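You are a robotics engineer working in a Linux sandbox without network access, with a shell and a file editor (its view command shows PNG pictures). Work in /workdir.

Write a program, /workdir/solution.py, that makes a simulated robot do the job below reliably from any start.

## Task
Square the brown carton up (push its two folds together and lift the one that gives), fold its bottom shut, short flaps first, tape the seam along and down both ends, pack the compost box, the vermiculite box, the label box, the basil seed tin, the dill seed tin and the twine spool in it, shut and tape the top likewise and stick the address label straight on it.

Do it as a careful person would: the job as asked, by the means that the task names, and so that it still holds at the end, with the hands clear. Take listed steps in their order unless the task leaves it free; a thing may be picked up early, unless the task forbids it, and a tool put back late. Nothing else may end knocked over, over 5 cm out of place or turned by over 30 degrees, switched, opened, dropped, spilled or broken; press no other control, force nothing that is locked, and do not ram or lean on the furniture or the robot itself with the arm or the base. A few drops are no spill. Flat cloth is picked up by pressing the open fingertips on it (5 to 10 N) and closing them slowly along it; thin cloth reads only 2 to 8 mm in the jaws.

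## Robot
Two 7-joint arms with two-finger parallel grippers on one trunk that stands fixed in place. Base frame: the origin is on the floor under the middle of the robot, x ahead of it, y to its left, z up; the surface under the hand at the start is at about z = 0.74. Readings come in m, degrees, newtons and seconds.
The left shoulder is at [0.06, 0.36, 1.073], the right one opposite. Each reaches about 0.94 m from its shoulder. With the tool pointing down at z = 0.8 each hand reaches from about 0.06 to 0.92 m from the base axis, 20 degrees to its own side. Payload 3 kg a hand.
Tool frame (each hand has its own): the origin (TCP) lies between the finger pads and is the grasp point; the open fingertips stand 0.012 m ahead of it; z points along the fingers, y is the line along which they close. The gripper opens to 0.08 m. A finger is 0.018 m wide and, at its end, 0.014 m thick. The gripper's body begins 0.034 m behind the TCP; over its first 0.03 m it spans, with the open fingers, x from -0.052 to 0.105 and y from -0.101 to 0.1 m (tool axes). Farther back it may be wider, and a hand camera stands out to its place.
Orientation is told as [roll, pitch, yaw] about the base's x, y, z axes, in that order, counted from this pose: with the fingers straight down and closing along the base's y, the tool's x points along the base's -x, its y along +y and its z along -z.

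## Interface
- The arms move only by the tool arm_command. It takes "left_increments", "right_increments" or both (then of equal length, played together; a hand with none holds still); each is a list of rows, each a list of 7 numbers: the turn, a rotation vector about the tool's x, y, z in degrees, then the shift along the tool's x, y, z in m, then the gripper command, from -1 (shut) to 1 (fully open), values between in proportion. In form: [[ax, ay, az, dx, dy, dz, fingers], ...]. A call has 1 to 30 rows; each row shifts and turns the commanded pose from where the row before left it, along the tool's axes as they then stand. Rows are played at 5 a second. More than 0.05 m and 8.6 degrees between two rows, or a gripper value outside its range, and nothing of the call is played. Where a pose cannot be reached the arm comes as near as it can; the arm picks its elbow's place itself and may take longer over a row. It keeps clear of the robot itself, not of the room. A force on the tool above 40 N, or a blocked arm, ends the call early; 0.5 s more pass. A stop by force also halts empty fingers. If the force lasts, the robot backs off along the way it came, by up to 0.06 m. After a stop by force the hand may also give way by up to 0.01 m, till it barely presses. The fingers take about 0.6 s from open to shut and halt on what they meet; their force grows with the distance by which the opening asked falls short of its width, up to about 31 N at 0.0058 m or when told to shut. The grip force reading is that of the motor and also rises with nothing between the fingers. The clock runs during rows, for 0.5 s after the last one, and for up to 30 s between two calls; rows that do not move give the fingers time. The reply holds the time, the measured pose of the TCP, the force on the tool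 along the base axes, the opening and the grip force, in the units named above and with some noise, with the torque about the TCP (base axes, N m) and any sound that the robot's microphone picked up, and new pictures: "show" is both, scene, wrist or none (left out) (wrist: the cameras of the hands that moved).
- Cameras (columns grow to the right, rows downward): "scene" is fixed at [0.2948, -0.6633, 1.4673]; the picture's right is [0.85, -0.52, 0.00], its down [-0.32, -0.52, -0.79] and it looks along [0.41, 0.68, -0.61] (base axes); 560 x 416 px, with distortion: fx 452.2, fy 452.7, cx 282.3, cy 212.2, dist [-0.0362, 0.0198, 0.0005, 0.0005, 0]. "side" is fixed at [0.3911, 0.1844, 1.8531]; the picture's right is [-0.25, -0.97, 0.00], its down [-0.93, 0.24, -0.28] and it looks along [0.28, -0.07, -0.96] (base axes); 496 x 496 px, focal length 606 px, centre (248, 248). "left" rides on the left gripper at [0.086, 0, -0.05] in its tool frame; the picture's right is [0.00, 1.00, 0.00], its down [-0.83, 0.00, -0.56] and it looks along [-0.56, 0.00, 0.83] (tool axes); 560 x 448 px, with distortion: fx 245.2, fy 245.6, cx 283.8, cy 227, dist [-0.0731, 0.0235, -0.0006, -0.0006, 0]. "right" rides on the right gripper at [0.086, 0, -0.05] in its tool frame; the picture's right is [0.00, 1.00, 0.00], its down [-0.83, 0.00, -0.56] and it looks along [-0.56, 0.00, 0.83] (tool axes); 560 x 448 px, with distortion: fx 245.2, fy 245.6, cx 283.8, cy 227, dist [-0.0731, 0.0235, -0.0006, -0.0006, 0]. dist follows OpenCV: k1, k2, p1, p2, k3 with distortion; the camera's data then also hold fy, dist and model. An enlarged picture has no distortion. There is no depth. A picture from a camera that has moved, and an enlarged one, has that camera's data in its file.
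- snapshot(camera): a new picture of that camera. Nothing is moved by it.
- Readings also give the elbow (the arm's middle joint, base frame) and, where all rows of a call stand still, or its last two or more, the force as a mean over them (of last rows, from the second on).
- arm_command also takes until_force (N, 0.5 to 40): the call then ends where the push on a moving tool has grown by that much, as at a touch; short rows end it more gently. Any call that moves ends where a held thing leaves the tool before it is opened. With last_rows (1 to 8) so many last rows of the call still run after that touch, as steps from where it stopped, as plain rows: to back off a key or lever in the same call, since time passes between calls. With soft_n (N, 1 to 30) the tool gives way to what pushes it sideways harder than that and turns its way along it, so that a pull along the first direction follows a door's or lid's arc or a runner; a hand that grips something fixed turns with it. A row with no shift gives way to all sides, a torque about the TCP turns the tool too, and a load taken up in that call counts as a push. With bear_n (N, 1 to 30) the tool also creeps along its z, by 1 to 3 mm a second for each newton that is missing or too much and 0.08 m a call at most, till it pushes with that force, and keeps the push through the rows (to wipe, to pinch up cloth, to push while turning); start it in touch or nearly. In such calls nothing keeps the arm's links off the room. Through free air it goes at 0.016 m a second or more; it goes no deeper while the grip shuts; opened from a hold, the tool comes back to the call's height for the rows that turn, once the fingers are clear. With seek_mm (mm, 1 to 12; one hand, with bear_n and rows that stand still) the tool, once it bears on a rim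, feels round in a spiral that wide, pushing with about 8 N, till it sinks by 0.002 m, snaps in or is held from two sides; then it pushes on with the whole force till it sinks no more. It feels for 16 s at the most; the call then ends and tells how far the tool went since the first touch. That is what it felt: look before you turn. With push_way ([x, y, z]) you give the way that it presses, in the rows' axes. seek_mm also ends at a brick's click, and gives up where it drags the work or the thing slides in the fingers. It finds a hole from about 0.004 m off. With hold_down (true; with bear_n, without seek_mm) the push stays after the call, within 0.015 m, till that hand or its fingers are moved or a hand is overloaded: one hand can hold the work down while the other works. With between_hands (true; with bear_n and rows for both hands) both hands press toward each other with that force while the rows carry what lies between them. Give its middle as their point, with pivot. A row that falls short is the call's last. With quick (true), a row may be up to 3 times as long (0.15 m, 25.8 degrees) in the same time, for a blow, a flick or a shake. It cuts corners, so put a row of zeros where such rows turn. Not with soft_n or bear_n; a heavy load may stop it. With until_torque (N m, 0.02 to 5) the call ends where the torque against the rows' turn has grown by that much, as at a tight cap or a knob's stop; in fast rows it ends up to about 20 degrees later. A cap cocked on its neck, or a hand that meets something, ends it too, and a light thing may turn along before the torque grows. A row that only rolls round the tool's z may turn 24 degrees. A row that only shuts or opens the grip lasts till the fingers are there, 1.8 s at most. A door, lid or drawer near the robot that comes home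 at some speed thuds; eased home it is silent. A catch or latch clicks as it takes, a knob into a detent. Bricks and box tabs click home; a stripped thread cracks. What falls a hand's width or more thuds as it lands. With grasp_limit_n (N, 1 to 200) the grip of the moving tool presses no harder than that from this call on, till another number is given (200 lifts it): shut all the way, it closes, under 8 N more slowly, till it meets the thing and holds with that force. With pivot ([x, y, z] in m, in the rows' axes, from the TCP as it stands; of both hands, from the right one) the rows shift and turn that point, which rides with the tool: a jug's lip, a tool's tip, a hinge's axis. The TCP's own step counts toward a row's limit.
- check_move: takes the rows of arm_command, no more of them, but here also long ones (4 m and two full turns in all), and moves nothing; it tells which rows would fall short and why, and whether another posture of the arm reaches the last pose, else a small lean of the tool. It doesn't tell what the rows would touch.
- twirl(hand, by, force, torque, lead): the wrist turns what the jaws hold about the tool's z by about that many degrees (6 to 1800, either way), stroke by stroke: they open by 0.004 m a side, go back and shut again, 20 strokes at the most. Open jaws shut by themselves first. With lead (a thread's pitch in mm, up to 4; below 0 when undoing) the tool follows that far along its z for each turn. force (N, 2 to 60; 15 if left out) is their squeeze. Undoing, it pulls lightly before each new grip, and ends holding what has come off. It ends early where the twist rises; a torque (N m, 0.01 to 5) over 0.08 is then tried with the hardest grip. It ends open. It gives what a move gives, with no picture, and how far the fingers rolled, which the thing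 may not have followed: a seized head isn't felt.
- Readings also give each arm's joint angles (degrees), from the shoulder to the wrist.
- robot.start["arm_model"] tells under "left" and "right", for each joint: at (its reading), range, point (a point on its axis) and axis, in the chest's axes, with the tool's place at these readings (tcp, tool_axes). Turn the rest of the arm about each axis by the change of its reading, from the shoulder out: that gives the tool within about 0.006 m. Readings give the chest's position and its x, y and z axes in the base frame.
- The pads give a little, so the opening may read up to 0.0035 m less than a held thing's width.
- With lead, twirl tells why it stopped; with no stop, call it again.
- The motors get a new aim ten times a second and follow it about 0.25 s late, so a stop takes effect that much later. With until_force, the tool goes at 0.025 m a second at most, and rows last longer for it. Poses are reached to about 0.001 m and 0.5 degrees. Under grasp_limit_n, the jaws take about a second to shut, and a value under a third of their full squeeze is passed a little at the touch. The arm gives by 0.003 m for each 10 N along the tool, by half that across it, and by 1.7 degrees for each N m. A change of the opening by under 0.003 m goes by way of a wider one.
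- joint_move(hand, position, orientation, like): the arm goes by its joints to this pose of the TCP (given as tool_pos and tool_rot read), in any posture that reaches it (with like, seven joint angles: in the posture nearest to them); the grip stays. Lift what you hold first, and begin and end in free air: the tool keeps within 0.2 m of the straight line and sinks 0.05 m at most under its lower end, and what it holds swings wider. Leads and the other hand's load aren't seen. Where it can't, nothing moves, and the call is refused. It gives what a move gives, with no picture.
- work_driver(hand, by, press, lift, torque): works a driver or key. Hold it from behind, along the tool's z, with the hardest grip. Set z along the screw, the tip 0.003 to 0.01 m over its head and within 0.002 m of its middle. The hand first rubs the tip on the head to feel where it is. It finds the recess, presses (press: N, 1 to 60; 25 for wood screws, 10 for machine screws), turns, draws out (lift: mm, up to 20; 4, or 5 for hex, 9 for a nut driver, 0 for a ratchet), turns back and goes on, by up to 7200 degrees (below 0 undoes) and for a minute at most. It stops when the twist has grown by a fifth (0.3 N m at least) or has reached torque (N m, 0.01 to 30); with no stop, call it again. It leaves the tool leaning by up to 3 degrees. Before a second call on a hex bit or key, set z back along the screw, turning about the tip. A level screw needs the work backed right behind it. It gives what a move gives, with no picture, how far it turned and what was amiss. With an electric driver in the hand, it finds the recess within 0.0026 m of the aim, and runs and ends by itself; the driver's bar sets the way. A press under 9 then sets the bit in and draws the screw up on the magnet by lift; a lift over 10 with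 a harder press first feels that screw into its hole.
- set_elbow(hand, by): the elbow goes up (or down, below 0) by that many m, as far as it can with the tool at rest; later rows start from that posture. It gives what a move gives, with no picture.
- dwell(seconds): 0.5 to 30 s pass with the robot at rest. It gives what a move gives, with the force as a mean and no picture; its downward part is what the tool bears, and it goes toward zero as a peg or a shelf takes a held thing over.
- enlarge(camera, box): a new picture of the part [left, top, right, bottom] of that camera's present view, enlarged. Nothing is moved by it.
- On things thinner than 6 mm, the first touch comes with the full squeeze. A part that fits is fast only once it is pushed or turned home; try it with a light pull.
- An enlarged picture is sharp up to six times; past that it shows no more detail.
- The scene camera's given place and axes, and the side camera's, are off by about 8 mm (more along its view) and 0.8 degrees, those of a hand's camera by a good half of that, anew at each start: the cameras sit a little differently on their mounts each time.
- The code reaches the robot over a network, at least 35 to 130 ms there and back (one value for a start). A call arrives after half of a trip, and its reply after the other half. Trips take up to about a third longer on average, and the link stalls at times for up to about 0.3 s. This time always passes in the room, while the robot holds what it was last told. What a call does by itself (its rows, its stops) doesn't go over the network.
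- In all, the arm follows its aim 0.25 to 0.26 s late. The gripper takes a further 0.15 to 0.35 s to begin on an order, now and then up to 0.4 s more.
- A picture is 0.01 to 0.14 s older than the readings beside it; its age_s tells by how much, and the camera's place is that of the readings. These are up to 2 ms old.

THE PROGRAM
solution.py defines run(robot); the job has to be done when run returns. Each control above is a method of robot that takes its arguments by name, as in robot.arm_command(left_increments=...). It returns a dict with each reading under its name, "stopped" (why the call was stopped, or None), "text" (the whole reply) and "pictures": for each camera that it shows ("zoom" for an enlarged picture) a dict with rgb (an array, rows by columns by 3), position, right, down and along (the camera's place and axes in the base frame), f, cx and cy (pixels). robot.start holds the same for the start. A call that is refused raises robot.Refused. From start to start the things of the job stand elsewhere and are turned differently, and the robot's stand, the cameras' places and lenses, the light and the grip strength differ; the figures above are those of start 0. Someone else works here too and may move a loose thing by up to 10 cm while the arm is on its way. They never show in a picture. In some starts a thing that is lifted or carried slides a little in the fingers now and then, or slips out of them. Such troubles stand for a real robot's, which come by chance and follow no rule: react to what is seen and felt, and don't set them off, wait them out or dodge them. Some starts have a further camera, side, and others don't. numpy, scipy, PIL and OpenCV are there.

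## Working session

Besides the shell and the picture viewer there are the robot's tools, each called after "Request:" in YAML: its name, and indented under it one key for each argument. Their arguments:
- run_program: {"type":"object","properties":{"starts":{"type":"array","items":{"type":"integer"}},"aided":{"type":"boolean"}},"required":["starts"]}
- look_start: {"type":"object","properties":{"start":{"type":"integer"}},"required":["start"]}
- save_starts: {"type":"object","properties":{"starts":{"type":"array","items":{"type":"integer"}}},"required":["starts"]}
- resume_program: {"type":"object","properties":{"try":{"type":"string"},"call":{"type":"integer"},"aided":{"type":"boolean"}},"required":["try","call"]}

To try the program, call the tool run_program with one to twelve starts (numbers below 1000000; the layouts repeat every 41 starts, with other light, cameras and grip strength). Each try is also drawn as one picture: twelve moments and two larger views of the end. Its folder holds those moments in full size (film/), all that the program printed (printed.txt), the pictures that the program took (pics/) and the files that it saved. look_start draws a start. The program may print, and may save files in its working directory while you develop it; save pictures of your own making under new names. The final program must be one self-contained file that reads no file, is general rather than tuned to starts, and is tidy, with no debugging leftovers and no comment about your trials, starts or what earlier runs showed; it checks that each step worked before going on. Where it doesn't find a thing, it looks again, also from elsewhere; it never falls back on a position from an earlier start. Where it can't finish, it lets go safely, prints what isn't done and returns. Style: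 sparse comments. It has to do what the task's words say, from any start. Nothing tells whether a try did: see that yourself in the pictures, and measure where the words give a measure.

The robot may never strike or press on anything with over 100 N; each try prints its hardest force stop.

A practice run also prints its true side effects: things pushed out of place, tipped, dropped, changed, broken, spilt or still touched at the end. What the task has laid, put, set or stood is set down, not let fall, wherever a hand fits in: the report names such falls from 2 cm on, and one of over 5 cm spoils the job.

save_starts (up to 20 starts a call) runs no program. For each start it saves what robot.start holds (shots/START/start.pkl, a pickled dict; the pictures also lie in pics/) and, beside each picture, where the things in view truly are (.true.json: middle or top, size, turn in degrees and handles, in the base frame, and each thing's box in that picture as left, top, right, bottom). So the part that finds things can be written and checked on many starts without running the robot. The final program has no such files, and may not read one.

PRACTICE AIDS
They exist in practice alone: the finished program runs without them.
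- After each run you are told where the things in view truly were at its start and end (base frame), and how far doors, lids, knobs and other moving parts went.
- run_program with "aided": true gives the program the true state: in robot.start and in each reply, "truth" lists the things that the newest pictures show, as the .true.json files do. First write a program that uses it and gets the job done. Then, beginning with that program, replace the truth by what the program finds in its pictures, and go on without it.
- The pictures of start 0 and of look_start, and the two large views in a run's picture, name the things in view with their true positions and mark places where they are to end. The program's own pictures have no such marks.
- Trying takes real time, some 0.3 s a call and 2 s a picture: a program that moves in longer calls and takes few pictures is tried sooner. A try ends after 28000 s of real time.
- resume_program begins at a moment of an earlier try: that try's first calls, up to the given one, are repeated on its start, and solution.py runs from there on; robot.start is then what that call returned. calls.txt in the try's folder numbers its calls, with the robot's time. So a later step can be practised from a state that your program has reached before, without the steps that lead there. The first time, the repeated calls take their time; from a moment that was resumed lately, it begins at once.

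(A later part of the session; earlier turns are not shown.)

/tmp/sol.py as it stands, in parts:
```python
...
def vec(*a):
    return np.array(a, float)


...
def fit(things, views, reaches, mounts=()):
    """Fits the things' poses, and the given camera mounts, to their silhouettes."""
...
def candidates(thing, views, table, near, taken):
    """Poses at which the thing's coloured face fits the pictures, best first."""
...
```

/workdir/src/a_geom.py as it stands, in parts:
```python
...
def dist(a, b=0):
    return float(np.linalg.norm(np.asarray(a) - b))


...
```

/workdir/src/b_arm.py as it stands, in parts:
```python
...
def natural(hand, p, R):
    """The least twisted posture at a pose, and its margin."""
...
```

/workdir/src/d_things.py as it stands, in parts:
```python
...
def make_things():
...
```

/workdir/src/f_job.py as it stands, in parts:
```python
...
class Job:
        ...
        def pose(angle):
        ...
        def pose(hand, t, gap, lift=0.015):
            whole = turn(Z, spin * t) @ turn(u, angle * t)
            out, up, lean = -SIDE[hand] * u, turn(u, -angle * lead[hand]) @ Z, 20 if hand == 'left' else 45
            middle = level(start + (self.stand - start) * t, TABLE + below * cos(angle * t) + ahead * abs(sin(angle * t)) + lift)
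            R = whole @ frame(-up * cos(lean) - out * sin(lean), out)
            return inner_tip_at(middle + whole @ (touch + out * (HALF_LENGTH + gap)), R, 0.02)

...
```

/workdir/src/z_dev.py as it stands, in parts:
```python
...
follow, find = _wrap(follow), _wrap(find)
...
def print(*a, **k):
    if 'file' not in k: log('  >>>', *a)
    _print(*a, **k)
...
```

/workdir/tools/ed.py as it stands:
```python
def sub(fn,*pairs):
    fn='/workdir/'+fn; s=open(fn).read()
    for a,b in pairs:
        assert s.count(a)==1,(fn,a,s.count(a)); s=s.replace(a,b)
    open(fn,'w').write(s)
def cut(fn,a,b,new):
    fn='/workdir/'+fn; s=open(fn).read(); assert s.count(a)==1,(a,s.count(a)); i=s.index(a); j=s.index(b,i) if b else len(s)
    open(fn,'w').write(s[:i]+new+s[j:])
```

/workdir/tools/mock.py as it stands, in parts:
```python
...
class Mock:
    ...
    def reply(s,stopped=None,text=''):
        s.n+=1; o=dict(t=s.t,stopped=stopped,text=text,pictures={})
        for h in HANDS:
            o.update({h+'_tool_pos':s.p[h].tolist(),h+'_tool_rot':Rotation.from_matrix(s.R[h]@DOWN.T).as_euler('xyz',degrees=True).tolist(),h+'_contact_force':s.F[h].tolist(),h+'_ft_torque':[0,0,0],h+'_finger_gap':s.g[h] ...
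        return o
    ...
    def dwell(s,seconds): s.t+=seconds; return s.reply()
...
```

```bash
cd /workdir && sed -n 330,870p src/f_job.py
```

```text
        if not choice:
            raise Failed(f'no hand gets at the {thing.name}')
        hand, touch = choice

        def suits(place):
            path = np.linspace(thing.pose, place, 8)[1:]
            return (all(apart(thing.footprint(p), t.footprint()) > 0.003 for p in path for t in others)
                    and self.choose(thing, place, least=10)
                    and all(best_grasp(p, [touch], walls(others), [hand]) for p in path))

        self.make_way(hand)
        if self.approach(thing, {hand: touch._replace(opening=0.06)}, 0.09):
            self.drag(thing, {hand: touch}, [thing.pose] * 2 + [self.free_place(thing, thing.pose, [], 0.015, suits)])

    def clear_zones(self, packing=False):
        """Puts aside what lies in the zones and, if asked, the goods that would be out of reach for packing."""
        for _ in range(16):
            blocking = [t for t in self.others() if (t is self.gun or t in self.goods)
                        and (min(apart(zone, t.footprint()) for zone in self.zones) < 0.01
                             or packing and t is not self.gun and not self.choose(t, packing=True))]
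            if not blocking:
                return
            self.put_aside(next(filter(self.choose, blocking), blocking[0]))
        raise Failed('the work place could not be cleared')

    def put_back(self):
        self.zones = []
        for thing, home in self.homes.items():
            for _ in range(RETRIES):
                choice = thing not in self.packed and moved(thing, home, 0.032, 20) and self.choose(thing)
                if choice and self.take(thing, *choice):
                    self.set_down(self.place_aside(thing, *choice, home, 0.006))
            if thing not in self.packed and moved(thing, home, 0.045, 28):
                raise Failed(f'the {thing.name} is not back in its place')
        self.rest(*HANDS)

    # ------------------------------------------------------------ squaring

    def bring_flat(self):
        """Clears a work place and slides the flat carton there."""
        flat, loose = self.flat, [self.gun] + self.goods
        for _ in range(RETRIES + 1):
            stuck = [t for t in loose if not self.choose(t)]
            self.stand, goal, lag, swept, needed = plan_work(flat, loose, stuck, [self.label, self.leaflet], self.table)
            self.zones = swept + needed
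            for thing in loose * 2:
                if min(apart(zone, thing.footprint()) for zone in swept) < 0.01:
                    self.put_aside(thing)
            touches = flat_touches(goal)
            if min(apart(zone, t.footprint()) for zone in swept for t in loose) > 0.009 and self.approach(flat, touches, 0.12):
                self.drag(flat, touches, drag_path(flat.pose, goal, lag))
                if not moved(flat, goal, 0.02, 8):
                    self.zones = needed
                    self.clear_zones(packing=True)
                    return
        raise Failed('the flat carton did not slide to the work place')

    def wall_pusher(self, crease, u):
        """The pose of the hand that raises the end wall, by that wall's angle."""
        near = min((np.cross(Z, u), np.cross(u, Z)), key=lambda v: v[0])

        def pose(angle):
            squeeze = np.interp(angle, (2.3, 3, 5, 10, 20, 40, 75), (0.004, 0.008, 0.011, 0.011, 0.008, 0.003, 0))
            lean = np.interp(angle, (10, 55, 68, 95, 110), (20, 20, 7, 7, 0))
            z, across = -Z * cos(lean) - u * sin(lean), u * cos(lean) - Z * sin(lean)
            fold = crease + 0.1495 * (cos(angle) * u + sin(angle) * Z)
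            if angle < 68:
                inset = np.interp(angle, (10, 30), (0, 0.003))
                p = fold + (CARD * sin(angle) - squeeze) * u - 0.02 * across - (TIP - inset) * z
            else:
                sink = np.interp(angle, (70, 85, 100, 120), (0, 0.003, 0.003, 0.0005))
                p = fold + (CARD - squeeze - 0.04 * cos(lean)) * u + (CARD - sink) * Z + 0.02 * across - TIP * z
            return p, frame(z, near), 0.04

        return pose

    def open_flat(self):
        """One hand stops the lower fold; the other pushes the fold that gives and lifts it past upright."""
        arms, c, u = self.arms, self.flat.centre(), self.flat.axis()
        still = 'left' if u[1] < 0 else 'right'
        mover = OTHER[still]
        push = self.wall_pusher(c + 0.0295 * u + CARD * Z, u)
        stop = inner_tip_at(c - 0.192 * u + CARD * Z, leaning(-u, 8), 0.06)
        beside = shifted(push(2.3), 0.017 * u - 0.0005 * Z)
        arms.travel({still: shifted(stop, 0.03 * Z), mover: shifted(beside, 0.03 * Z)}, TABLE + 0.1)
        arms.go({still: [shifted(stop, 0.008 * Z)], mover: [beside]}, step=0.012)
        for hand, pose, low in ((still, stop, 0.001), (mover, beside, 0.0042)):
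            beyond = arms.touch(hand, shifted(pose, -low * Z), -0.005 * Z, 2.5, 0.002)
            if abs(beyond) > 0.005:
                raise Failed('the table was not felt beside the carton')
            arms.mount[hand][8] -= beyond
            arms.resync(hand)
        arms.go({still: [stop, shifted(stop, 0.01 * u)], mover: [beside]})
        if abs(arms.touch(mover, shifted(beside, -0.014 * u), -0.012 * u, 4, 0.02)) > 0.012:
            raise Failed('the fold was not felt')
        corner = arms.place(still) + arms.axes(still) @ vec(-0.009, 0, TIP)
        crease = level(corner + 0.2095 * u, TABLE + CARD)
        push = self.wall_pusher(crease, u)

        def stopping(angle):
            lean = np.interp(angle, (30, 60), (8, 28))
            z = max(CARD, 0.018 * sin(lean) + 0.0012)
            back = np.interp(angle, (0, 30, 60, 75), (0, -0.001, 0, -0.0015))
            if angle > 70:
                back = min(back, ((z + 0.0644) * cos(angle) - CARD) / sin(angle) - 0.0126)
            return inner_tip_at(level(corner + back * u, TABLE + z), leaning(-u, lean))

        for angles in ((2.3, 3, 5, 7, 10), range(13, 41, 3), range(43, 65, 3), range(66, 93, 2)):
            arms.go({still: [stopping(a) for a in angles], mover: [push(a) for a in angles]}, hold=2)
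        arms.shift(still, -0.01 * u + 0.01 * Z, -0.035 * u + 0.12 * Z)
        self.carton.expect(crease - 0.105 * u, bearing(u), HALF_WIDTH)
        self.rest(still)
        self.overbend(mover, push, u, 133)

    def square_up(self):
        arms = self.arms
        if self.carton.pose is None:
            self.bring_flat()
            self.open_flat()
        for extra in range(1, RETRIES + 1):
            middle, u, _ = self.measure()
            mover = 'right' if u[1] < 0 else 'left'
            if self.carton.pose[3] < 9:
                self.front = np.cross(Z, u)
                return
            push, wall = self.wall_pusher(level(middle + 0.105 * u, TABLE + CARD), u), 90 - self.carton.pose[3]
            arms.travel({mover: shifted(push(wall), 0.04 * Z + 0.004 * u)}, self.height())
            arms.move(mover, shifted(push(wall), 0.004 * u), *map(push, steps(wall, 92, 3)), step=0.01)
            self.overbend(mover, push, u, 133 + 3 * extra)
        raise Failed('the carton does not stay square')

    def overbend(self, hand, push, u, angle):
        self.arms.move(hand, *map(push, steps(94, angle, 3)))
        self.arms.wait(7)
        self.arms.move(hand, *map(push, steps(angle - 3, 90, -3)), hold=2)
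        self.arms.shift(hand, 0.01 * Z + 0.003 * u, step=0.005)
        self.arms.shift(hand, 0.05 * Z + 0.04 * u)

    # ------------------------------------------------------------ turning the carton

    def tumble(self, angle, ahead, touch, lead=(0.5, 0.6)):
        """Lifts the carton between both hands, turns it about its length and stands it at the work place."""
        arms, carton, lead = self.arms, self.carton, dict(zip(HANDS, lead))
        start, below = carton.centre(carton.middle), carton.middle
        spin = wrap(self.stand[2] - carton.pose[2], 180)
        u = heading(self.stand[2] - spin)
        touch = touch[0] * np.cross(Z, u) + touch[1] * Z

        def pose(hand, t, gap, lift=0.015):
            whole = turn(Z, spin * t) @ turn(u, angle * t)
            out, up, lean = -SIDE[hand] * u, turn(u, -angle * lead[hand]) @ Z, 20 if hand == 'left' else 45
            middle = level(start + (self.stand - start) * t, TABLE + below * cos(angle * t) + ahead * abs(sin(angle * t)) + lift)
            R = whole @ frame(-up * cos(lean) - out * sin(lean), out)
            return inner_tip_at(middle + whole @ (touch + out * (HALF_LENGTH + gap)), R, 0.02)

        times = np.linspace(0, 1, 17)
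        arms.go({h: [(*arms.aim[h], 0.02)] for h in HANDS})
        for h in HANDS:
            arms.steer(h, [pose(h, 0, 0.04, 0.1)], [pose(h, 0, 0.03, 0)] + [pose(h, t, 0) for t in times])
        arms.go({h: [pose(h, 0, 0.03, 0.02), pose(h, 0, 0.015, 0)] for h in HANDS})
        gap = -0.002
        for _ in range(4):
            arms.go({h: [pose(h, 0, gap, 0)] for h in HANDS}, step=0.006, hold=2)
            squeeze = (arms.force('right') - arms.force('left')) @ u / 2
            if squeeze > 6.5 or gap < -0.008:
                break
            gap -= min(0.003, (8.5 - squeeze) / 2400)
        if squeeze < 4:
            arms.go({h: [pose(h, 0, 0.03, 0), pose(h, 0, 0.04, 0.12)] for h in HANDS})
            raise Failed('the carton was not between the hands')
        arms.go({h: [pose(h, t, gap) for t in times] for h in HANDS}, step=0.02)
        arms.go({h: [pose(h, 1, gap, 0), pose(h, 1, 0.01, 0)] for h in HANDS}, step=0.004)
        arms.go({h: [pose(h, 1, 0.03, 0), pose(h, 1, 0.03, 0.12)] for h in HANDS})
        carton.expect(self.stand, self.stand[2], ahead, *(() if angle else carton.pose[[4, 6]]))

    def stand_up(self):
        """Stands the open carton on its top flaps."""
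        if self.carton.middle == HALF_WIDTH:
            if self.carton.axis()[1] < 0:
                self.tumble(-90, ON_FLAPS, (-0.015, 0.053), (0.3, 0.3))
            else:
                self.tumble(90, ON_FLAPS, (0.015, 0.053))
            self.measure()

    def turn_over(self):
        self.carton.bottom = HALF_HEIGHT
        for below, ahead, touch in ((ON_FLAPS, HALF_WIDTH, (0.053, 0.025)), (HALF_WIDTH, HALF_HEIGHT, (0.015, 0.053))):
            if self.carton.middle == below:
                self.tumble(90, ahead, touch)
                self.measure()

    # ------------------------------------------------------------ flaps

    def frame(self):
        return self.carton.centre(self.carton.middle), self.carton.axis(), np.cross(Z, self.carton.axis())

    def splay(self, angle):
        """Bends both long flaps outward, out of the hands' way."""
        arms, (middle, u, w) = self.arms, self.frame()
        out, start = facing(w), max(0, *self.carton.pose[6:]) + 10

        def pose(h, a):
            hinge = middle + LONG_HINGE * Z + 0.075 * out[h] + 0.02 * np.cross(Z, out[h]) * (start > 20)
            return on_flap(hinge, out[h], a, 0.055, 22, inside=True)

        arms.travel({h: shifted(pose(h, start), 0.07 * Z + 0.05 * out[h]) for h in HANDS}, self.height())
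        arms.go({h: [shifted(pose(h, start), 0.04 * Z), pose(h, start)] for h in HANDS}, step=0.025)
        arms.go({h: [pose(h, a) for a in steps(start - 10, angle, -5)] for h in HANDS}, hold=4)
        arms.go({h: [pose(h, a) for a in range(angle, -20, 10)] + [shifted(pose(h, -25), 0.05 * Z)] for h in HANDS})
        self.carton.pose[6:] = sprung = 0.6 * angle + 8
        self.measure()
        if max(self.carton.pose[6:]) > sprung + 15:
            raise Failed('the long flaps do not stay out of the way')

    def fold_pair(self, long, start, end, lean, radius, stay=1):
        arms, (middle, u, w) = self.arms, self.frame()
        out = facing(w if long else u)
        hinge = {h: middle + (LONG_HINGE * Z + 0.075 * out[h] if long else SHORT_HINGE * Z + 0.105 * out[h]) for h in HANDS}

        def pose(h, a):
            return folding(hinge[h], out[h], a, radius, lean)

        def above(h, a, off):
            return (level(pose(h, a)[0] + off * out[h], hinge[h][2] + 0.13), *pose(h, a)[1:])

        arms.travel({h: above(h, start, 0.01) for h in HANDS}, self.height())
        arms.go({h: [shifted(pose(h, start), 0.01 * out[h])] for h in HANDS}, step=0.025)
        arms.go({h: [pose(h, a) for a in steps(start, end, 6)] for h in HANDS})
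        arms.wait(stay)
        arms.go({h: [pose(h, a) for a in np.arange(end, 59, -8)] + [above(h, 60, 0.06)] for h in HANDS})

    def shut_bottom(self):
        if min(self.carton.pose[6:]) < 30:
            self.splay(-70)
            self.fold_pair(False, -10, 157, 18, 0.034, 12)
            self.carton.pose[4:6] = 87
            self.measure()
            self.fold_pair(True, -60, 98, 35, 0.04)
            self.carton.pose[6:] = 48
            self.measure()
        if min(self.carton.pose[6:]) < 30:
            raise Failed('the long flaps did not fold')
        self.press_shut()

    def press_shut(self):
        middle, u, _ = self.frame()
        R, spot = leaning(-u, 30), middle + HALF_HEIGHT * Z - 0.075 * u
        self.arms.travel({'left': outer_tip_at(spot + 0.09 * Z, R, OPEN)}, self.height())
        self.arms.move('left', outer_tip_at(spot + 0.05 * Z, R), outer_tip_at(spot + 0.002 * Z, R), step=0.008)
        self.hold_flaps(spot, R, 14, 'seam')

    def hold_flaps(self, spot, R, force, where):
        self.arms.press('left', outer_tip_at(spot - 0.002 * Z, R), force, 8, hold_down=True)
        lowest = self.arms.place('left') + self.arms.axes('left') @ vec(0.009, 0, TIP)
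        if not -0.012 < lowest[2] - spot[2] < 0.005:
            raise Failed('the flaps do not lie flat')
        self.holding = where
        self.carton.pose[4:] = 90

    def shut_top(self):
        """The short flaps spring back over the goods, so one hand holds while the other folds."""
        arms = self.arms
        self.measure()
        if min(self.carton.pose[6:]) > 45:
            self.press_shut()
            return
        self.open_top()
        self.fold_pair(False, -8, 106, 18, 0.045)
        self.carton.pose[4:6] = 53
        middle, u, w = self.measure()
        out, rim, top = facing(w), middle + LONG_HINGE * Z, middle + HALF_HEIGHT * Z

        def pose(h, a):
            return folding(rim + 0.075 * out[h] + (0.06 if h == 'right' else -0.02) * u, out[h], a, 0.04, 35)

        def fold(h):
            p, R, gap = pose(h, -82)
            arms.fly({h: [(level(p + 0.02 * out[h], rim[2] + 0.13), R, gap), (p + 0.015 * out[h], R)]})
            arms.move(h, *[pose(h, a) for a in steps(-82, 97, 6)], hold=2)

        holding = inner_tip_at(rim + 0.045 * w + 0.006 * Z, leaning(w, 25), OPEN)
        arms.travel({'left': shifted(holding, 0.07 * Z)}, self.height())
        arms.move('left', holding, step=0.01, hold=1)
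        fold('right')
        arms.move('left', shifted(holding, 0.054 * Z + 0.02 * w), shifted(holding, 0.094 * Z + 0.08 * w))
        fold('left')
        arms.move('left', *[pose('left', a) for a in range(90, 10, -8)], shifted(pose('left', 18), 0.06 * Z + 0.03 * w))
        R, spot = leaning(-u, 30), top - 0.075 * u
        arms.fly({'left': [outer_tip_at(spot + 0.045 * w + 0.11 * Z, R, OPEN)]})
        arms.move('left', *[outer_tip_at(spot + side * w + up * Z, R) for side, up in
                            ((0.045, 0.048), (-0.005, 0.048), (-0.005, 0.02), (0, 0.002))], step=0.01)
        self.hold_flaps(spot, R, 14, 'seam')
        arms.shift('right', 0.03 * Z, 0.15 * Z + 0.1 * u)

    # ------------------------------------------------------------ tape

    def seal(self, shut):
        if not self.holding:
            shut()
        for _ in range(RETRIES + 1):
            choice = self.choose(self.gun, least=2)
            if choice and self.take(self.gun, *choice):
                break
        else:
            raise Failed('the tape gun could not be gripped')
        self.tape()
        place = self.gun.pose
        if self.packed:
            self.zones = [ground(PEEL_ZONE, self.label.pose)]
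            place = self.place_aside(*self.held, self.homes[self.gun], 0.006)
        self.set_down(place)
        self.rest('right')
        self.measure()
        if min(self.carton.pose[6:]) < 78 or not self.tape_shows():
            raise Failed('the tape does not hold all along')

    def tape(self):
        """Runs the tape up one end, along the seam and down the other end, while the left hand holds the flaps."""
        arms, (middle, u, w) = self.arms, self.frame()
        top = middle + HALF_HEIGHT * Z
        first, last = top + HALF_LENGTH * u, top - HALF_LENGTH * u

        def at(edge, ahead, up, tilt):
            return self.seated(gun_pose(edge - ahead * u + up * Z, -u, tilt))

        def roll(edge, *points, **options):
            arms.move('right', *[at(edge, *p) for p in points], **options)
            self.check_hold()
            return arms.heard

        arms.shift('right', 0.16 * Z)
        self.check_seat()
        arms.steer('right', [at(first, -0.08, 0.06, -20), at(first, -0.07, 0, -28)],
                   [at(first, -0.03, -TAIL, -28), at(first, -0.012, 0.012, -28), at(first, 0.07, 0.012, -10),
                    at(first, 0.14, 0.012, 15), at(last, 0, 0.012, 40), at(last, 0.012, 0, 60),
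                    at(last, 0.012, -TAIL, 60), at(last, 0.012, -TAIL, 40)], -125)
        self.check_seat()
        if np.abs(self.slip / (14, 6, 22)).max() > 1:
            raise Failed('the tape gun has slid in the jaws')
        roll(first, (-0.028, -TAIL, -28), step=0.02, hold=2)
        beyond = arms.touch('right', at(first, -0.012, -TAIL, -28), -0.016 * u, 2, 0.002)
        if abs(beyond) > 0.012:
            raise Failed('the roller did not meet the carton')
        first, last = first - beyond * u, last - beyond * u
        heard = roll(first, (-0.006, -TAIL, -28), step=0.003, hold=3) + roll(first, (-0.006, -0.006, -28), step=0.005, hold=2)
        if 'rip' not in heard:
            raise Failed('the tape did not take on the end')
        roll(first, (-0.009, 0.002, -28), (-0.009, 0.009, -25), (-0.005, 0.015, -20), (0.002, 0.015, -15),
             (0.005, 0.0105, -15), step=0.004, sweep=2.5)
        arms.press('right', arms.aim['right'], 6, 3)
        arms.press('right', shifted(arms.aim['right'], -0.06 * u), 6, 2, step=0.004)
        if 'rip' not in arms.heard or 'snap' in arms.heard:
            raise Failed('the tape did not take on the flaps')
        if self.holding == 'seam':
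            self.hold_aside()
        tilt = -15
        for ahead, next_tilt in ((0.09, -8), (0.12, 2), (0.15, 14), (0.18, 26), (0.21, 38)):
            up = arms.place('right')[2] - at(first, 0, 0, tilt)[0][2]
            tilt = next_tilt
            arms.press('right', at(first, ahead, up, tilt), 6, 3, step=0.006, sweep=2)
            self.check_hold()
            if not arms.arrived('right', at(first, ahead, 0.012, tilt), 0.014):
                raise Failed('the roller did not follow the seam')
        roll(last, (0.002, 0.011, 45), (0.008, 0.008, 52), (0.0115, 0.001, 60), (0.0105, -0.008, 65), (0.008, -0.012, 65),
             (0.007, -0.03, 65), (0.007, -TAIL, 65), step=0.004, sweep=2, hold=2)
        for ahead, tilt in ((0.0125, 55), (0.013, 45), (0.0125, 41), (0.014, 37), (0.015, 33)):
            if 'snap' in roll(last, (ahead, -TAIL, tilt), step=0.006, sweep=2, hold=2):
                break
        roll(last, (0.035, -TAIL, 41), step=0.01)
        self.release_flaps()
        arms.move('right', at(last, 0.035, 0.03, 41), gun_pose(top + 0.07 * Z - 0.03 * w, -u, 10), step=0.03)

    def hold_aside(self):
        """Once the tape holds the flaps, the left hand leaves the seam and steadies the carton from its side."""
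        arms, (middle, u, w) = self.arms, self.frame()
        R, spot = leaning(w, 35), middle + HALF_HEIGHT * Z + 0.066 * w
        self.holding = None
        arms.shift('left', 0.02 * Z, step=0.005)
        arms.move('left', *arms.by('left', 0.06 * Z - 0.05 * u),
                  (outer_tip_at(spot + 0.06 * Z + 0.08 * w - 0.15 * u, R)[0], leaning(unit(w - u), 35)),
                  outer_tip_at(spot + 0.05 * Z + 0.04 * w, R), outer_tip_at(spot + 0.006 * Z, R))
        self.hold_flaps(spot, R, 16, 'side')

    def release_flaps(self):
        self.holding = None
        self.arms.shift('left', 0.03 * Z, step=0.01)
        self.arms.shift('left', 0.12 * Z + 0.06 * self.frame()[2])
        self.rest('left')

    def tape_shows(self):
        """Compares the colour on the seam's line with the card's beside it, on top and on both ends."""
        middle, u, w = self.frame()
        top = middle + HALF_HEIGHT * Z
        spots = [(top + a * u, Z) for a in np.linspace(-0.09, 0.09, 7)]
        spots += [(top + k * HALF_LENGTH * u - down * Z, k * u) for k in (1, -1) for down in (0.012, 0.028)]
        shown = []
        for spot, normal in spots:
            found = [view.sample(view.tone[..., 1] - view.tone[..., 0], spot + np.outer((-0.05, -0.007, 0.007, 0.05), w))[0]
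                     for view in self.views if unit(view.eye - spot) @ normal > 0.15]
            shown.append(max([abs(v[1:3].mean() - v[::3].mean()) for v in found], default=1))
        self.shown = shown
        return min(shown) > 0.06

    # ------------------------------------------------------------ packing

    def open_top(self):
        if max(self.carton.pose[6:]) > -58:
            self.splay(-135)

    def pack(self):
        self.open_top()
        for good in self.goods:
            for _ in range(2 * RETRIES):
                if good not in self.packed:
                    self.pack_one(good)
            if good not in self.packed:
                raise Failed(f'the {good.name} could not be packed')

    def pack_one(self, good):
        arms = self.arms
        choice = self.choose(good, packing=True)
        if choice is None:
            self.put_aside(good)
            return
        hand, grasp = choice
        if not self.take(good, hand, grasp):
            return
        middle, u, w = self.frame()
        spot, R = middle + good.slot[0] * u + good.slot[1] * w, leaning(-np.sign(good.slot[0]) * u, 0)
        rim = middle[2] + LONG_HINGE
        arms.travel({hand: (level(spot, self.height()), R)}, self.height())
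        arms.move(hand, (level(spot, rim), R), step=0.03)
        arms.touch(hand, (level(spot, rim - 0.037), R), -0.008 * Z, 4)
        self.check_hold()
        arms.grip(hand, grasp.width + 0.006)
        self.packed.append(good)
        self.held = None
        arms.move(hand, (level(spot, self.height()), R))

    # ------------------------------------------------------------ label

    def stick_label(self):
        """Peels the label off by its overhanging end, lowers it onto the front flap and presses it down."""
        arms, label = self.arms, self.label
        middle, u, w = self.frame()
        spot = middle + (HALF_HEIGHT - 0.0005) * Z + 0.036 * np.sign(self.front @ w) * w
        self.rest('left')

        def end(ahead, up):
            return pinching(label.centre(0.08 + up) + (ahead - 0.043) * label.axis(), label.axis(), 45)

        arms.travel({'right': (*end(-0.05, 0.06), 0.03)}, self.height(), hold=1)
        self.locate(label, 'right', [self.view('right')])
        arms.travel({'right': end(-0.04, 0.002)}, arms.place('right')[2] - 0.01)
        arms.move('right', end(0, 0.002), step=0.01, hold=1)
        arms.move('right', (*end(0, -0.003), SHUT), hold=5)
        arms.move('right', end(0, 0.01), end(0.005, 0.035), end(0.01, 0.065), end(0, 0.105), end(-0.04, 0.145), step=0.01)

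        def lowering(angle):
            dip = max(angle, 45)
            free = 0.105 * (1 - math.radians(dip - angle) ** 2 / 10)
            return pinching(spot - 0.057 * u + free * (cos(angle) * u + sin(angle) * Z), -u, dip)

        R = leaning(-u, 25)
        arms.fly({'right': [pinching(spot - 0.057 * u + 0.14 * Z, -u, 90)]}, hold=4)
        self.look({'left': looking(spot - 0.26 * u + 0.24 * Z, spot - 0.057 * u + 0.07 * Z, w)})
        arms.move('right', shifted(lowering(75), 0.02 * Z), step=0.01, hold=2)
        arms.move('right', lowering(75), step=0.004, hold=2)
        arms.move('right', *map(lowering, steps(70, 14, -5)), hold=2)
        arms.travel({'left': outer_tip_at(spot - 0.04 * u + 0.05 * Z, R, 0.03)}, self.height())
        arms.move('left', outer_tip_at(spot - 0.04 * u + 0.008 * Z, R), step=0.02)
        arms.move('left', outer_tip_at(spot - 0.04 * u - 0.003 * Z, R), step=0.004, hold=2)
        arms.grip('right', 0.012, 5)
        arms.shift('right', 0.04 * u, step=0.004)
        arms.shift('right', 0.1 * Z + 0.08 * u)
        for ahead in (0.047, 0.025, 0.005, -0.015, -0.035, -0.05):
            arms.move('left', *arms.by('left', 0.015 * Z), outer_tip_at(spot - ahead * u + 0.01 * Z, R))
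            arms.move('left', outer_tip_at(spot - ahead * u - 0.003 * Z, R), step=0.005, hold=2)
        arms.shift('left', 0.03 * Z)
        self.measure()

    # ------------------------------------------------------------ the whole

    def steps(self):
        return [('find the things', self.survey), ('square the carton', self.square_up),
                ('stand it on end', self.stand_up), ('shut and tape its bottom', lambda: self.seal(self.shut_bottom)),
                ('turn it over', self.turn_over), ('pack the goods', self.pack),
                ('shut and tape its top', lambda: self.seal(self.shut_top)), ('stick the label on', self.stick_label),
                ('put things back', self.put_back)]

    def let_go(self):
        """After a mishap: lifts the hands, and sets down or looks for what was held."""
        arms = self.arms
        for hand in self.free_hands():
            arms.resync(hand)
            push = arms.force(hand)
            arms.shift(hand, 0.008 * unit(push) * (dist(push) > 5) + 0.01 * Z, 0.1 * Z, step=0.02)
        if self.held:
            thing, hand, grasp = self.held
            if self.gripping():
                self.set_down(self.place_aside(thing, hand, grasp, thing.pose, 0))
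            else:
                self.held = None
                arms.grip(hand, OPEN, 2)
                if dist(arms.place(hand)[:2], hand_pose(thing.pose, grasp)[0][:2]) > 0.05:
                    thing.pose = vec(*arms.place(hand)[:2], thing.pose[2])
                self.locate(thing, hand)
        self.rest(*self.free_hands())

    def attempt(self, step):
        for tries in range(2 * RETRIES):
            try:
                if tries:
                    self.let_go()
                    if self.carton.pose is not None and not self.holding:
                        self.measure()
                return step()
            except Failed as trouble:
                print(f'Trouble: {trouble}.')
        raise Failed('it did not work out')


def run(robot):
    job = Job(robot)
    steps = job.steps()
    for k, (_, step) in enumerate(steps):
        try:
            job.attempt(step)
        except (Failed, robot.Refused):
            print('Not done: ' + ', '.join(name for name, _ in steps[k:]) + '.')
            job.holding = None
            with contextlib.suppress(Failed, robot.Refused):
                job.let_go()
            return
    print('The carton is packed, taped and labelled.')
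```

```bash
cd /workdir && cat tools/mock.py tools/mklay.py tools/build.py tools/lg.sh tools/summ.py
```

```text
"""Offline kinematic mock: python errors, reach, clearances. usage: mock.py [-v] [-fast] N.."""
import sys,glob,pickle,time,traceback,os
import numpy as np
src=''.join(open(f).read() for f in sorted(glob.glob('/workdir/src/[a-y]_*.py')))
open('/tmp/sol.py','w').write(src); exec(compile(src,'/tmp/sol.py','exec'))
np.set_printoptions(precision=3,suppress=True,linewidth=170)
ST=pickle.load(open('/workdir/shots/0/start.pkl','rb')); AM=ST['arm_model']
def fkp(h,q):
    m=AM[h]; R=np.eye(3); t=vec(0,0,1.073); P=[]
    for i in range(7):
        a=unit(m['axis'][i]); p=np.array(m['point'][i]); P.append(R@p+t)
        Q=turn(a,q[i]-m['at'][i]); t=t+R@(p-Q@p); R=R@Q
    return np.array(P)
COL={'flat carton':(150,110,70),'carton':(150,110,70),'tape gun':(170,40,35),'address label':(235,235,235),'leaflet':(205,200,180),'compost box':(150,110,70),'vermiculite box':(210,180,50),'label box':(225,225,225),'basil seed tin':(50,130,60),'dill seed tin':(50,90,170),'twine spool':(160,120,75)}
class Mock:
    class Refused(Exception): pass
    def __init__(s,lay,verbose):
        s.lay,s.tab=lay; s.v=verbose; s.n=0; s.t=0; s.job=None; s.notes={}; s.held={}
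        s.p={h:vec(*ST[h+'_tool_pos']) for h in HANDS}; s.R={h:DOWN.copy() for h in HANDS}; s.q={h:vec(*ST[h+'_joint angles']) for h in HANDS}
        s.g={h:.08 for h in HANDS}; s.F={h:np.zeros(3) for h in HANDS}; s.start=s.reply(); s.ob={}
    def reply(s,stopped=None,text=''):
        s.n+=1; o=dict(t=s.t,stopped=stopped,text=text,pictures={})
        for h in HANDS:
            o.update({h+'_tool_pos':s.p[h].tolist(),h+'_tool_rot':Rotation.from_matrix(s.R[h]@DOWN.T).as_euler('xyz',degrees=True).tolist(),h+'_contact_force':s.F[h].tolist(),h+'_ft_torque':[0,0,0],h+'_finger_gap':s.g[h],h+'_joint angles':s.q[h].tolist(),h+'_gripper_force':0})
        return o
    def site(s):
        f=sys._getframe(); out=[]
        while f:
            if f.f_code.co_filename=='/tmp/sol.py' and isinstance(f.f_locals.get('self'),Job): out.append(f)
            f=f.f_back
        return out
    def note(s,kind,val,extra=''):
        k=('>'.join(f'{f.f_code.co_name}:{f.f_lineno}' for f in s.site()[::-1] if f.f_code.co_name not in('look','attempt'))[-60:],kind)
        if k not in s.notes or val<s.notes[k][0]: s.notes[k]=(val,extra,s.n)
    def check(s,h):
        j=s.job; p,R=s.p[h],s.R[h]; names=[f.f_code.co_name for f in s.site()]
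        pts=hand_points(s.g[h]); pts=p+pts[pts[:,2]>-.2]@R.T; P=fkp(h,s.q[h])
        arm=np.vstack([np.linspace(P[3],P[5],8),np.linspace(P[5],p-.16*R[:,2],4)])
        for t in s.world():
            if t.name in s.held.values() : continue
            key=(t.name,tuple(t.pose))
            if key not in s.ob: s.ob[key]=[ConvexHull(placed(b+(np.arange(len(b))%2)[:,None]*vec(0,0,1e-4),t.pose)).equations for b in t.bodies()]
            d=min((pts@E[:,:3].T+E[:,3]).max(1).min() for E in s.ob[key]); a=min((arm@E[:,:3].T+E[:,3]).max(1).min() for E in s.ob[key])-.055
            box=t.name in('carton','flat carton'); transit=any(n in('look','rest') for n in names) or sys._getframe(3).f_code.co_name in('fly','steer') or sys._getframe(2).f_code.co_name=='steer'
            mine=any(f.f_locals.get('thing') is t for f in s.site()) or t.name=='address label' and 'stick_label' in names and h=='right'
            if (d<.008 and not (box and not transit) and not (mine and not transit)) : s.note(f'{h} hand near {t.name}',d)
            if a<(-.01 if box else .01): s.note(f'{h} ARM near {t.name}',a)
        if h in s.held and s.held[h]=='tape gun':
            G=np.vstack(j.gun.bodies()); hp,hR,_=hand_pose(vec(0,0,0),GUN_GRASP); G=(placed(G,vec(0,0,0))-hp)@hR@R.T+p
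            for t in s.world():
                if t is j.gun or t.name=='carton' and sys._getframe(2).f_code.co_name!='steer' and sys._getframe(3).f_code.co_name!='fly': continue
                d=min((G@E[:,:3].T+E[:,3]).max(1).min() for E in s.ob[(t.name,tuple(t.pose))])
                if d<.01: s.note(f'GUN near {t.name}',d)
        o=OTHER[h]; Po=fkp(o,s.q[o]); oa=np.vstack([np.linspace(Po[3],Po[5],8),np.linspace(Po[5],s.p[o]-.07*s.R[o][:,2],5)])
        d=np.linalg.norm(np.vstack([arm,p-.07*R[:,2]])[:,None]-oa,axis=-1).min()
        if d<.13: s.note('arms close',d)
        if pts[:,2].min()<TABLE-.006: s.note(f'{h} under table',pts[:,2].min()-TABLE)
    def track(s,h,p,R,like=None):
        q,m=postures(h,p,R)
        if not len(q): s.note(f'{h} UNREACHABLE',-1,p); return False
        d=np.abs(q-(s.q[h] if like is None else like)); i=np.argmin((d**2).sum(1)/100 if like is not None else (d[:,3:]**2).sum(1)/400+(20/(m+2))**2+(q[:,2]/40)**2+(q[:,4]/120)**2)
        if d[i,6]>100 and like is None: s.note(f'{h} JUMP',-d[i].max(),(p,s.q[h].round(),q[i].round()))
        if m.max()<5: s.note(f'{h} margin',m.max(),(p,q[i].round()))
        s.q[h]=q[i]; s.p[h]=p; s.R[h]=R; return True
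    def arm_command(s,**kw):
        rows={h:kw[h+'_increments'] for h in HANDS if h+'_increments' in kw}; n={len(r) for r in rows.values()}
        assert len(n)==1 and 1<=min(n)<=30,n
        import json; json.dumps(kw)
        fr=s.site(); name=fr[0].f_code.co_name; stop=None; text=''
        for h,rs in rows.items():
            for r in rs:
                assert len(r)==7 and dist(r[:3])<=8.6 and dist(r[3:6])<=.05 and -1<=r[6]<=1,r
        for i in range(min(n)):
            for h,rs in rows.items():
                r=rs[i]; g=(r[6]+1)*.04
                if g<.001 and name=='take': s.held[h]=fr[0].f_locals['thing'].name; s.w=fr[0].f_locals['grasp'].width-.001
                if g>.001: s.held.pop(h,None)
                s.g[h]=s.w if h in s.held else g
                if dist(r[:6])>0:
                    if not s.track(h,s.p[h]+s.R[h]@r[3:6],s.R[h]@Rotation.from_rotvec(r[:3],degrees=True).as_matrix()): return s.reply()
                    s.check(h)
            s.t+=.2 if 'until_force' not in kw else max(.2,dist(r[3:6])/.025)
        s.t+=.7
        if 'until_force' in kw and name!='take':
            back={'set_down':.006,'drag':.01,'square_up':.005 if kw['until_force']<3 else .009,'tape':.022,'pack_one':0}.get(name,0)
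            s.p[h]=s.p[h]-back*unit(s.R[h]@r[3:6]); stop='changed by as much as was asked'
        for h in HANDS: s.F[h]=np.zeros(3)
        if name=='tumble' and 'u' in fr[0].f_locals and 'gap' in fr[0].f_locals and 'squeeze' not in fr[0].f_locals: u=fr[0].f_locals['u']; s.F={'right':7*u,'left':-7*u}
        if name=='tumble' and 'squeeze' in fr[0].f_locals and min(n)>12: s.job.carton.pose=vec(5,5,*s.job.carton.pose[2:])
        return s.reply(stop,'heard: snap' if name=='tape' else '')
    def joint_move(s,hand,position,orientation,like):
        R=Rotation.from_euler('xyz',orientation,degrees=True).as_matrix()@DOWN
        s.track(hand,vec(*position),R,vec(*like)); s.check(hand); s.t+=2.5; return s.reply()
    def dwell(s,seconds): s.t+=seconds; return s.reply()
    def world(s):
        j=s.job; out=[]
        for t in [j.flat if j.carton.pose is None else j.carton,j.gun,j.label,j.leaflet]+[g for g in j.goods if g not in j.packed]:
            if t.pose is None:
                import copy; t=copy.copy(t); t.pose=s.lay[t.name]
            out.append(t)
        return out
    def snapshot(s,camera):
        h=camera; A=(s.R[h]@CAMERA_AXES).T
        pic=dict(position=s.p[h]+s.R[h]@CAMERA,right=A[0],down=A[1],along=A[2],f=245.2,fy=245.6,cx=283.8,cy=227,dist=[-0.0731,0.0235,-0.0006,-0.0006,0],rgb=np.full((448,560,3),(120,150,125),np.uint8))
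        if not FAST:
            v=View(pic,np.zeros(9),.08,None); im=pic['rgb']
            for t in sorted(s.world(),key=lambda t:-dist(t.centre(),v.eye)):
                for b in t.shape(t.pose):
                    c=placed(b,t.pose); c=(c[:,None,None]+(c[None,:,None]-c[:,None,None])*vec(0,.25,.5)[:,None]).reshape(-1,3); c=c[v.local(c)[:,2]>.03]
                    if len(c)>3:
                        px=v.pixels(c); cv2.fillConvexPoly(im,(px[hull(px)]*16).astype(np.int32),COL[t.name],cv2.LINE_AA,4)
            s.lastpic=im
        s.n+=1; return dict(pictures={h:pic},text='')
if __name__=='__main__':
    FAST='-slow' not in sys.argv; V='-v' in sys.argv
    _follow,_find,_fit=follow,find,fit
    for n in [int(a) for a in sys.argv[1:] if a[0]!='-']:
        lay=pickle.load(open(f'/workdir/tmp/lays/{n}.pkl','rb')); m=Mock(lay,V); job=m.job=Job(m); t0=time.time()
        def find(t,*a,**k):
            if t.pose is None: t.pose=lay[0][t.name].copy()
            return True
        def follow(t,views):
            if not FAST and t.name=='carton':
                p=t.pose.copy(); ok=_follow(t,views); print('   follow',ok,t.pose-p,agreement(t,views)); t.pose=p
            return True
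        if FAST: agreement=lambda *a:(1,1)
        def fit(*a,**k):
            if not FAST and len(a)==3: _fit(*a)
        bare_cells=lambda v:np.c_[lay[1],np.full(len(lay[1]),TABLE)]
        if os.path.exists('/workdir/tools/mockpatch.py'): exec(open('/workdir/tools/mockpatch.py').read())
        try:
            for name,step in job.steps():
                step()
                if V: print('  ',name,m.n,round(m.t))
            if hasattr(job,'finish'): job.finish()
            print(n,'done',m.n,'calls',round(m.t),'s; cpu',round(time.time()-t0))
        except Failed as e: print(n,'FAILED',name,e,[f'{f.name}:{f.lineno}' for f in traceback.extract_tb(e.__traceback__)][1:])
        except Exception: print(n,'CRASH',traceback.format_exc()[-900:])
        for k,v in m.notes.items(): print('    ',v[2],*k,round(v[0],3),v[1] if V else '')
"""layouts for the mock from the truth of shots/N (table from the start pictures)"""
import sys,glob,pickle,os; sys.path.insert(0,'/workdir/tools')
from summ import truth
exec(''.join(open(f).read() for f in sorted(glob.glob('/workdir/src/[a-e]_*.py'))))
for n in range(41):
    if os.path.exists(f'/workdir/tmp/lays/{n}.pkl') and n not in (1,): continue
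    T=truth(n); st=pickle.load(open(f'/workdir/shots/{n}/start.pkl','rb')); L={}
    for k,x in T.items():
        if 'centre' not in x: continue
        p=vec(*x['centre'][:2],x['yaw'])
        if k=='brown carton': p[:2]+=.075*heading(p[2])[:2]; L['flat carton']=p
        elif k=='red tape gun': L['tape gun']=p+(0,0,180)
        elif k=='address label': L[k]=p+(0,0,90)
        elif k=='leaflet' or k.endswith(('box','tin','spool')): L[k]=p
    vs=[]
    for c,p in st['pictures'].items():
        v=View(p,np.zeros(9),.08,None)
        if c not in HANDS: v.clear[3:-3,3:-3]=1
        vs.append(v)
    b=bare_cells(vs); tab=b[hull(b),:2]
    need=['flat carton','tape gun','address label','leaflet']+[g.name for g in make_things()[4]]
    print(n,[k for k in need if k not in L],tab.min(0).round(2),tab.max(0).round(2),round(cv2.contourArea(tab.astype(np.float32)),2))
    if all(k in L for k in need): pickle.dump((L,tab),open(f'/workdir/tmp/lays/{n}.pkl','wb'))
import sys,glob,pickle
# build.py final | build.py LAST [RUN STEP]
src=''.join(open(f).read() for f in sorted(glob.glob('/workdir/src/[a-y]_*.py')))
if sys.argv[1]!='final':
    res=None
    if len(sys.argv)>2:
        res=glob.glob(f'/workdir/runs/{sys.argv[2]}')[0]+f'/state{sys.argv[3]}.pkl'; print('resume at call',pickle.load(open(res,'rb'))[0])
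    src+=open('/workdir/src/z_dev.py').read()+f'LAST={sys.argv[1]}\nRESUME={res!r}\n'
compile(src,'solution.py','exec'); open('/workdir/solution.py','w').write(src); print(src.count('\n'),'lines')
#!/bin/bash
# lg.sh RUN NLINES [skip]: tail of the log before FAILED, shortened
sed '/^FAILED/,$d' /workdir/runs/$1/log.txt | grep -v ' PIC ' | sed -E 's/ [a-z_<>:0-9]*>([a-z_]+:[0-9]+>[a-z_]+:[0-9]+>[a-z_]+:[0-9]+) / \1 /; s/the force on the tool changed by as much.*/touch/; s/\(the readings are.*//' | head -n -${3:-0} | tail -n $2 | cut -c1-230
import json,pickle,glob,os,numpy as np
def truth(s):
    T={}
    for f in glob.glob(f'/workdir/shots/{s}/pics/*.true.json'):
        d=json.load(open(f))
        for k,v in d.items():
            if isinstance(v,list):
                for x in v: T[x['name']]=x
    return T
if __name__=='__main__':
  names=set()
  for s in range(41):
    if not os.path.exists(f'shots/{s}'): continue
    T=truth(s); names|=set(T)
    st=pickle.load(open(f'shots/{s}/start.pkl','rb'))
    def g(n):
        x=T.get(n)
        if not x: return '-'
        c=x.get('centre',x.get('top'))
        return f"({c[0]:.2f},{c[1]:.2f},{c[2]:.3f}|{x.get('yaw',0):.0f})"
    print(s,'S' if 'side' in st['pictures'] else ' ','C',g('brown carton'),'bw',g('brown carton back wall'),'lab',g('address label'),'comp',g('compost box'),'lf',g('leaflet'),'gun',g('tape gun'), len(T))
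  print(names)
```

```bash
cd /workdir && PYTHONPATH=tools python3 - <<'E'
from ed import *
sub('tools/mklay.py',("    vs=[]\n","    if 'leaflet' not in L: L['leaflet']=vec(.93,.03,270)\n    vs=[]\n"))
E
time python3 tools/mklay.py; ls tmp/lays
```

```text
1.pkl
10.pkl
11.pkl
12.pkl
2.pkl
3.pkl
4.pkl
5.pkl
6.pkl
7.pkl
8.pkl
9.pklTraceback (most recent call last):
  File "/workdir/tools/mklay.py", line 10, in <module>
    p=vec(*x['centre'][:2],x['yaw'])
                           ~^^^^^^^
KeyError: 'yaw'

real	0m0.818s
user	0m0.715s
sys	0m0.113s
```

```bash
cd /workdir && sed -i "s/x\['yaw'\])/x.get('yaw',0))/" tools/mklay.py && time python3 tools/mklay.py; ls tmp/lays | wc -l
```

```text
0 ['tape gun'] [ 0.24 -0.63] [1.08 0.56] 0.91
1 ['tape gun'] [ 0.24 -0.48] [1.08 0.74] 1.01
13 ['tape gun'] [ 0.19 -0.7 ] [1.03 0.53] 1.02
14 ['tape gun'] [ 0.23 -0.63] [1.08 0.57] 0.98
15 [] [ 0.17 -0.61] [1.03 0.61] 1.03
16 ['tape gun'] [ 0.16 -0.71] [1.04 0.53] 1.05
17 ['tape gun'] [ 0.17 -0.75] [1.03 0.47] 0.93
18 ['flat carton', 'tape gun'] [ 0.16 -0.64] [1.03 0.57] 1.03
19 [] [ 0.22 -0.47] [1.08 0.75] 1.04
20 ['flat carton', 'tape gun'] [ 0.18 -0.79] [1.04 0.44] 1.02
21 ['tape gun'] [ 0.18 -0.68] [1.04 0.57] 1.02
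22 ['tape gun'] [ 0.24 -0.65] [1.09 0.59] 1.03
23 ['tape gun'] [ 0.17 -0.85] [1.09 0.42] 1.14
24 ['tape gun'] [ 0.22 -0.75] [1.08 0.47] 1.02
25 ['tape gun'] [ 0.18 -0.71] [1.04 0.53] 1.03
26 ['tape gun'] [ 0.28 -0.74] [1.12 0.48] 0.97
27 ['tape gun'] [ 0.22 -0.71] [1.08 0.53] 1.04
28 ['tape gun'] [ 0.18 -0.72] [1.03 0.49] 0.93
29 ['flat carton'] [ 0.17 -0.79] [1.03 0.42] 0.96
30 ['tape gun'] [ 0.22 -0.75] [1.07 0.48] 1.01
31 ['tape gun'] [ 0.32 -0.47] [1.15 0.74] 0.99
32 ['tape gun'] [ 0.22 -0.64] [1.08 0.58] 1.02
33 ['tape gun'] [ 0.2  -0.47] [1.07 0.76] 1.03
34 ['tape gun'] [ 0.18 -0.74] [1.04 0.5 ] 1.03
35 ['tape gun'] [ 0.17 -0.59] [1.03 0.62] 1.03
36 ['tape gun'] [ 0.18 -0.65] [1.03 0.57] 0.97
37 [] [ 0.24 -0.74] [1.09 0.49] 0.99
38 ['tape gun'] [ 0.28 -0.76] [1.12 0.43] 0.94
39 ['tape gun'] [ 0.18 -0.71] [1.04 0.52] 1.02
40 ['flat carton'] [ 0.16 -0.7 ] [1.02 0.52] 1.02
15
real	0m2.982s
user	0m2.730s
sys	0m0.245s
```

```bash
cd /workdir && PYTHONPATH=tools python3 - <<'E'
from ed import *
sub('tools/mklay.py',("    need=[","""    fl,gun,lab,lf,goods=make_things()
    for t in (fl,gun):
        if t.name not in L:
            ok=find(t,vs,tab,tolerance=8)
            if not ok:
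                c=next(candidates(t,vs,tab,None,()),None); t.pose=c
                if c is not None: fit([t],vs,(14,10,6))
            if t.pose is not None: L[t.name]=t.pose; print('   ',t.name,ok,t.pose.round(2))
    need=["""))
E
time python3 tools/mklay.py; ls tmp/lays | wc -l
```

```text
    tape gun True [ 0.58 -0.42 84.67]
0 [] [ 0.24 -0.63] [1.08 0.56] 0.91
    tape gun True [  0.67   0.49 302.56]
1 [] [ 0.24 -0.48] [1.08 0.74] 1.01
    tape gun True [ 0.51 -0.39 79.26]
13 [] [ 0.19 -0.7 ] [1.03 0.53] 1.02
    tape gun True [  0.59  -0.43 105.19]
14 [] [ 0.23 -0.63] [1.08 0.57] 0.98
    tape gun True [ 0.52 -0.47 74.11]
16 [] [ 0.16 -0.71] [1.04 0.53] 1.05
    tape gun True [  0.46  -0.5  112.07]
17 [] [ 0.17 -0.75] [1.03 0.47] 0.93
    flat carton True [ 4.5000e-01 -2.0000e-02  1.5196e+02]
    tape gun True [ 0.6  -0.38 86.22]
18 [] [ 0.16 -0.64] [1.03 0.57] 1.03
    flat carton True [ 5.2000e-01 -1.9000e-01  2.2758e+02]
    tape gun True [  0.62  -0.54 126.99]
20 [] [ 0.18 -0.79] [1.04 0.44] 1.02
    tape gun True [  0.46  -0.44 101.22]
21 [] [ 0.18 -0.68] [1.04 0.57] 1.02
    tape gun True [ 0.61 -0.4  88.11]
22 [] [ 0.24 -0.65] [1.09 0.59] 1.03
    tape gun True [ 0.53 -0.57 93.35]
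23 [] [ 0.17 -0.85] [1.09 0.42] 1.14
    tape gun True [  0.51  -0.49 104.95]
24 [] [ 0.22 -0.75] [1.08 0.47] 1.02
    tape gun True [  0.46  -0.42 114.17]
25 [] [ 0.18 -0.71] [1.04 0.53] 1.03
    tape gun True [  0.57  -0.44 112.4 ]
26 [] [ 0.28 -0.74] [1.12 0.48] 0.97
    tape gun True [  0.62  -0.41 118.94]
27 [] [ 0.22 -0.71] [1.08 0.53] 1.04
    tape gun True [  0.51  -0.49 101.5 ]
28 [] [ 0.18 -0.72] [1.03 0.49] 0.93
    flat carton True [  0.57  -0.2  167.21]
29 [] [ 0.17 -0.79] [1.03 0.42] 0.96
    tape gun True [ 0.6  -0.49 81.97]
30 [] [ 0.22 -0.75] [1.07 0.48] 1.01
    tape gun True [  0.69   0.49 265.8 ]
31 [] [ 0.32 -0.47] [1.15 0.74] 0.99
    tape gun True [ 0.62 -0.4  80.12]
32 [] [ 0.22 -0.64] [1.08 0.58] 1.02
    tape gun True [  0.62   0.48 298.48]
33 [] [ 0.2  -0.47] [1.07 0.76] 1.03
    tape gun True [  0.51  -0.45 111.06]
34 [] [ 0.18 -0.74] [1.04 0.5 ] 1.03
    tape gun True [ 0.55 -0.37 92.69]
35 [] [ 0.17 -0.59] [1.03 0.62] 1.03
    tape gun True [ 0.48 -0.38 92.75]
36 [] [ 0.18 -0.65] [1.03 0.57] 0.97
    tape gun True [ 0.66 -0.55 96.82]
38 [] [ 0.28 -0.76] [1.12 0.43] 0.94
    tape gun True [ 0.61 -0.4  96.43]
39 [] [ 0.18 -0.71] [1.04 0.52] 1.02
    flat carton True [5.9000e-01 1.0000e-02 2.5267e+02]
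40 [] [ 0.16 -0.7 ] [1.02 0.52] 1.02
41
real	0m17.363s
user	0m19.995s
sys	0m0.499s
```

```bash
cd /workdir && PYTHONPATH=tools python3 - <<'E'
from ed import *
sub('tools/mock.py',
("""            back={'set_down':.006,'drag':.01,'square_up':.005 if kw['until_force']<3 else .009,'tape':.022,'pack_one':0}.get(name,0)
""","""            f=sys._getframe(); back=0
            while f and f.f_code.co_name!='touch': f=f.f_back
            if f: back=dist(f.f_locals['way'])
"""),
("return s.reply(stop,'heard: snap' if name=='tape' else '')","return s.reply(stop,'heard: rip' if name=='tape' else '')"),
("    def dwell(s,seconds)","    def set_elbow(s,hand,by):\n        s.q[hand]=natural(hand,s.p[hand],s.R[hand])[0]; return s.reply()\n    def dwell(s,seconds)"),
("        bare_cells=lambda","        hub_slip=lambda v:np.zeros(3)\n        Job.tape_shows=lambda j:True\n        bare_cells=lambda"),
)
E
python3 tools/mock.py -v 0 5
```

```text
   find the things 20 15
   square the carton 65 96
   stand it on end 81 128
0 FAILED shut and tape its bottom the tape did not take on the end ['<lambda>:1736', 'seal:1556', 'tape:1597']
   find the things 20 15
   square the carton 65 99
   stand it on end 80 129
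5 FAILED shut and tape its bottom the tape did not take on the end ['<lambda>:1736', 'seal:1556', 'tape:1597']
     25 square_up:1368>bring_flat:1298>put_aside:1231>take:1152 GUN near flat carton 0.003 
```

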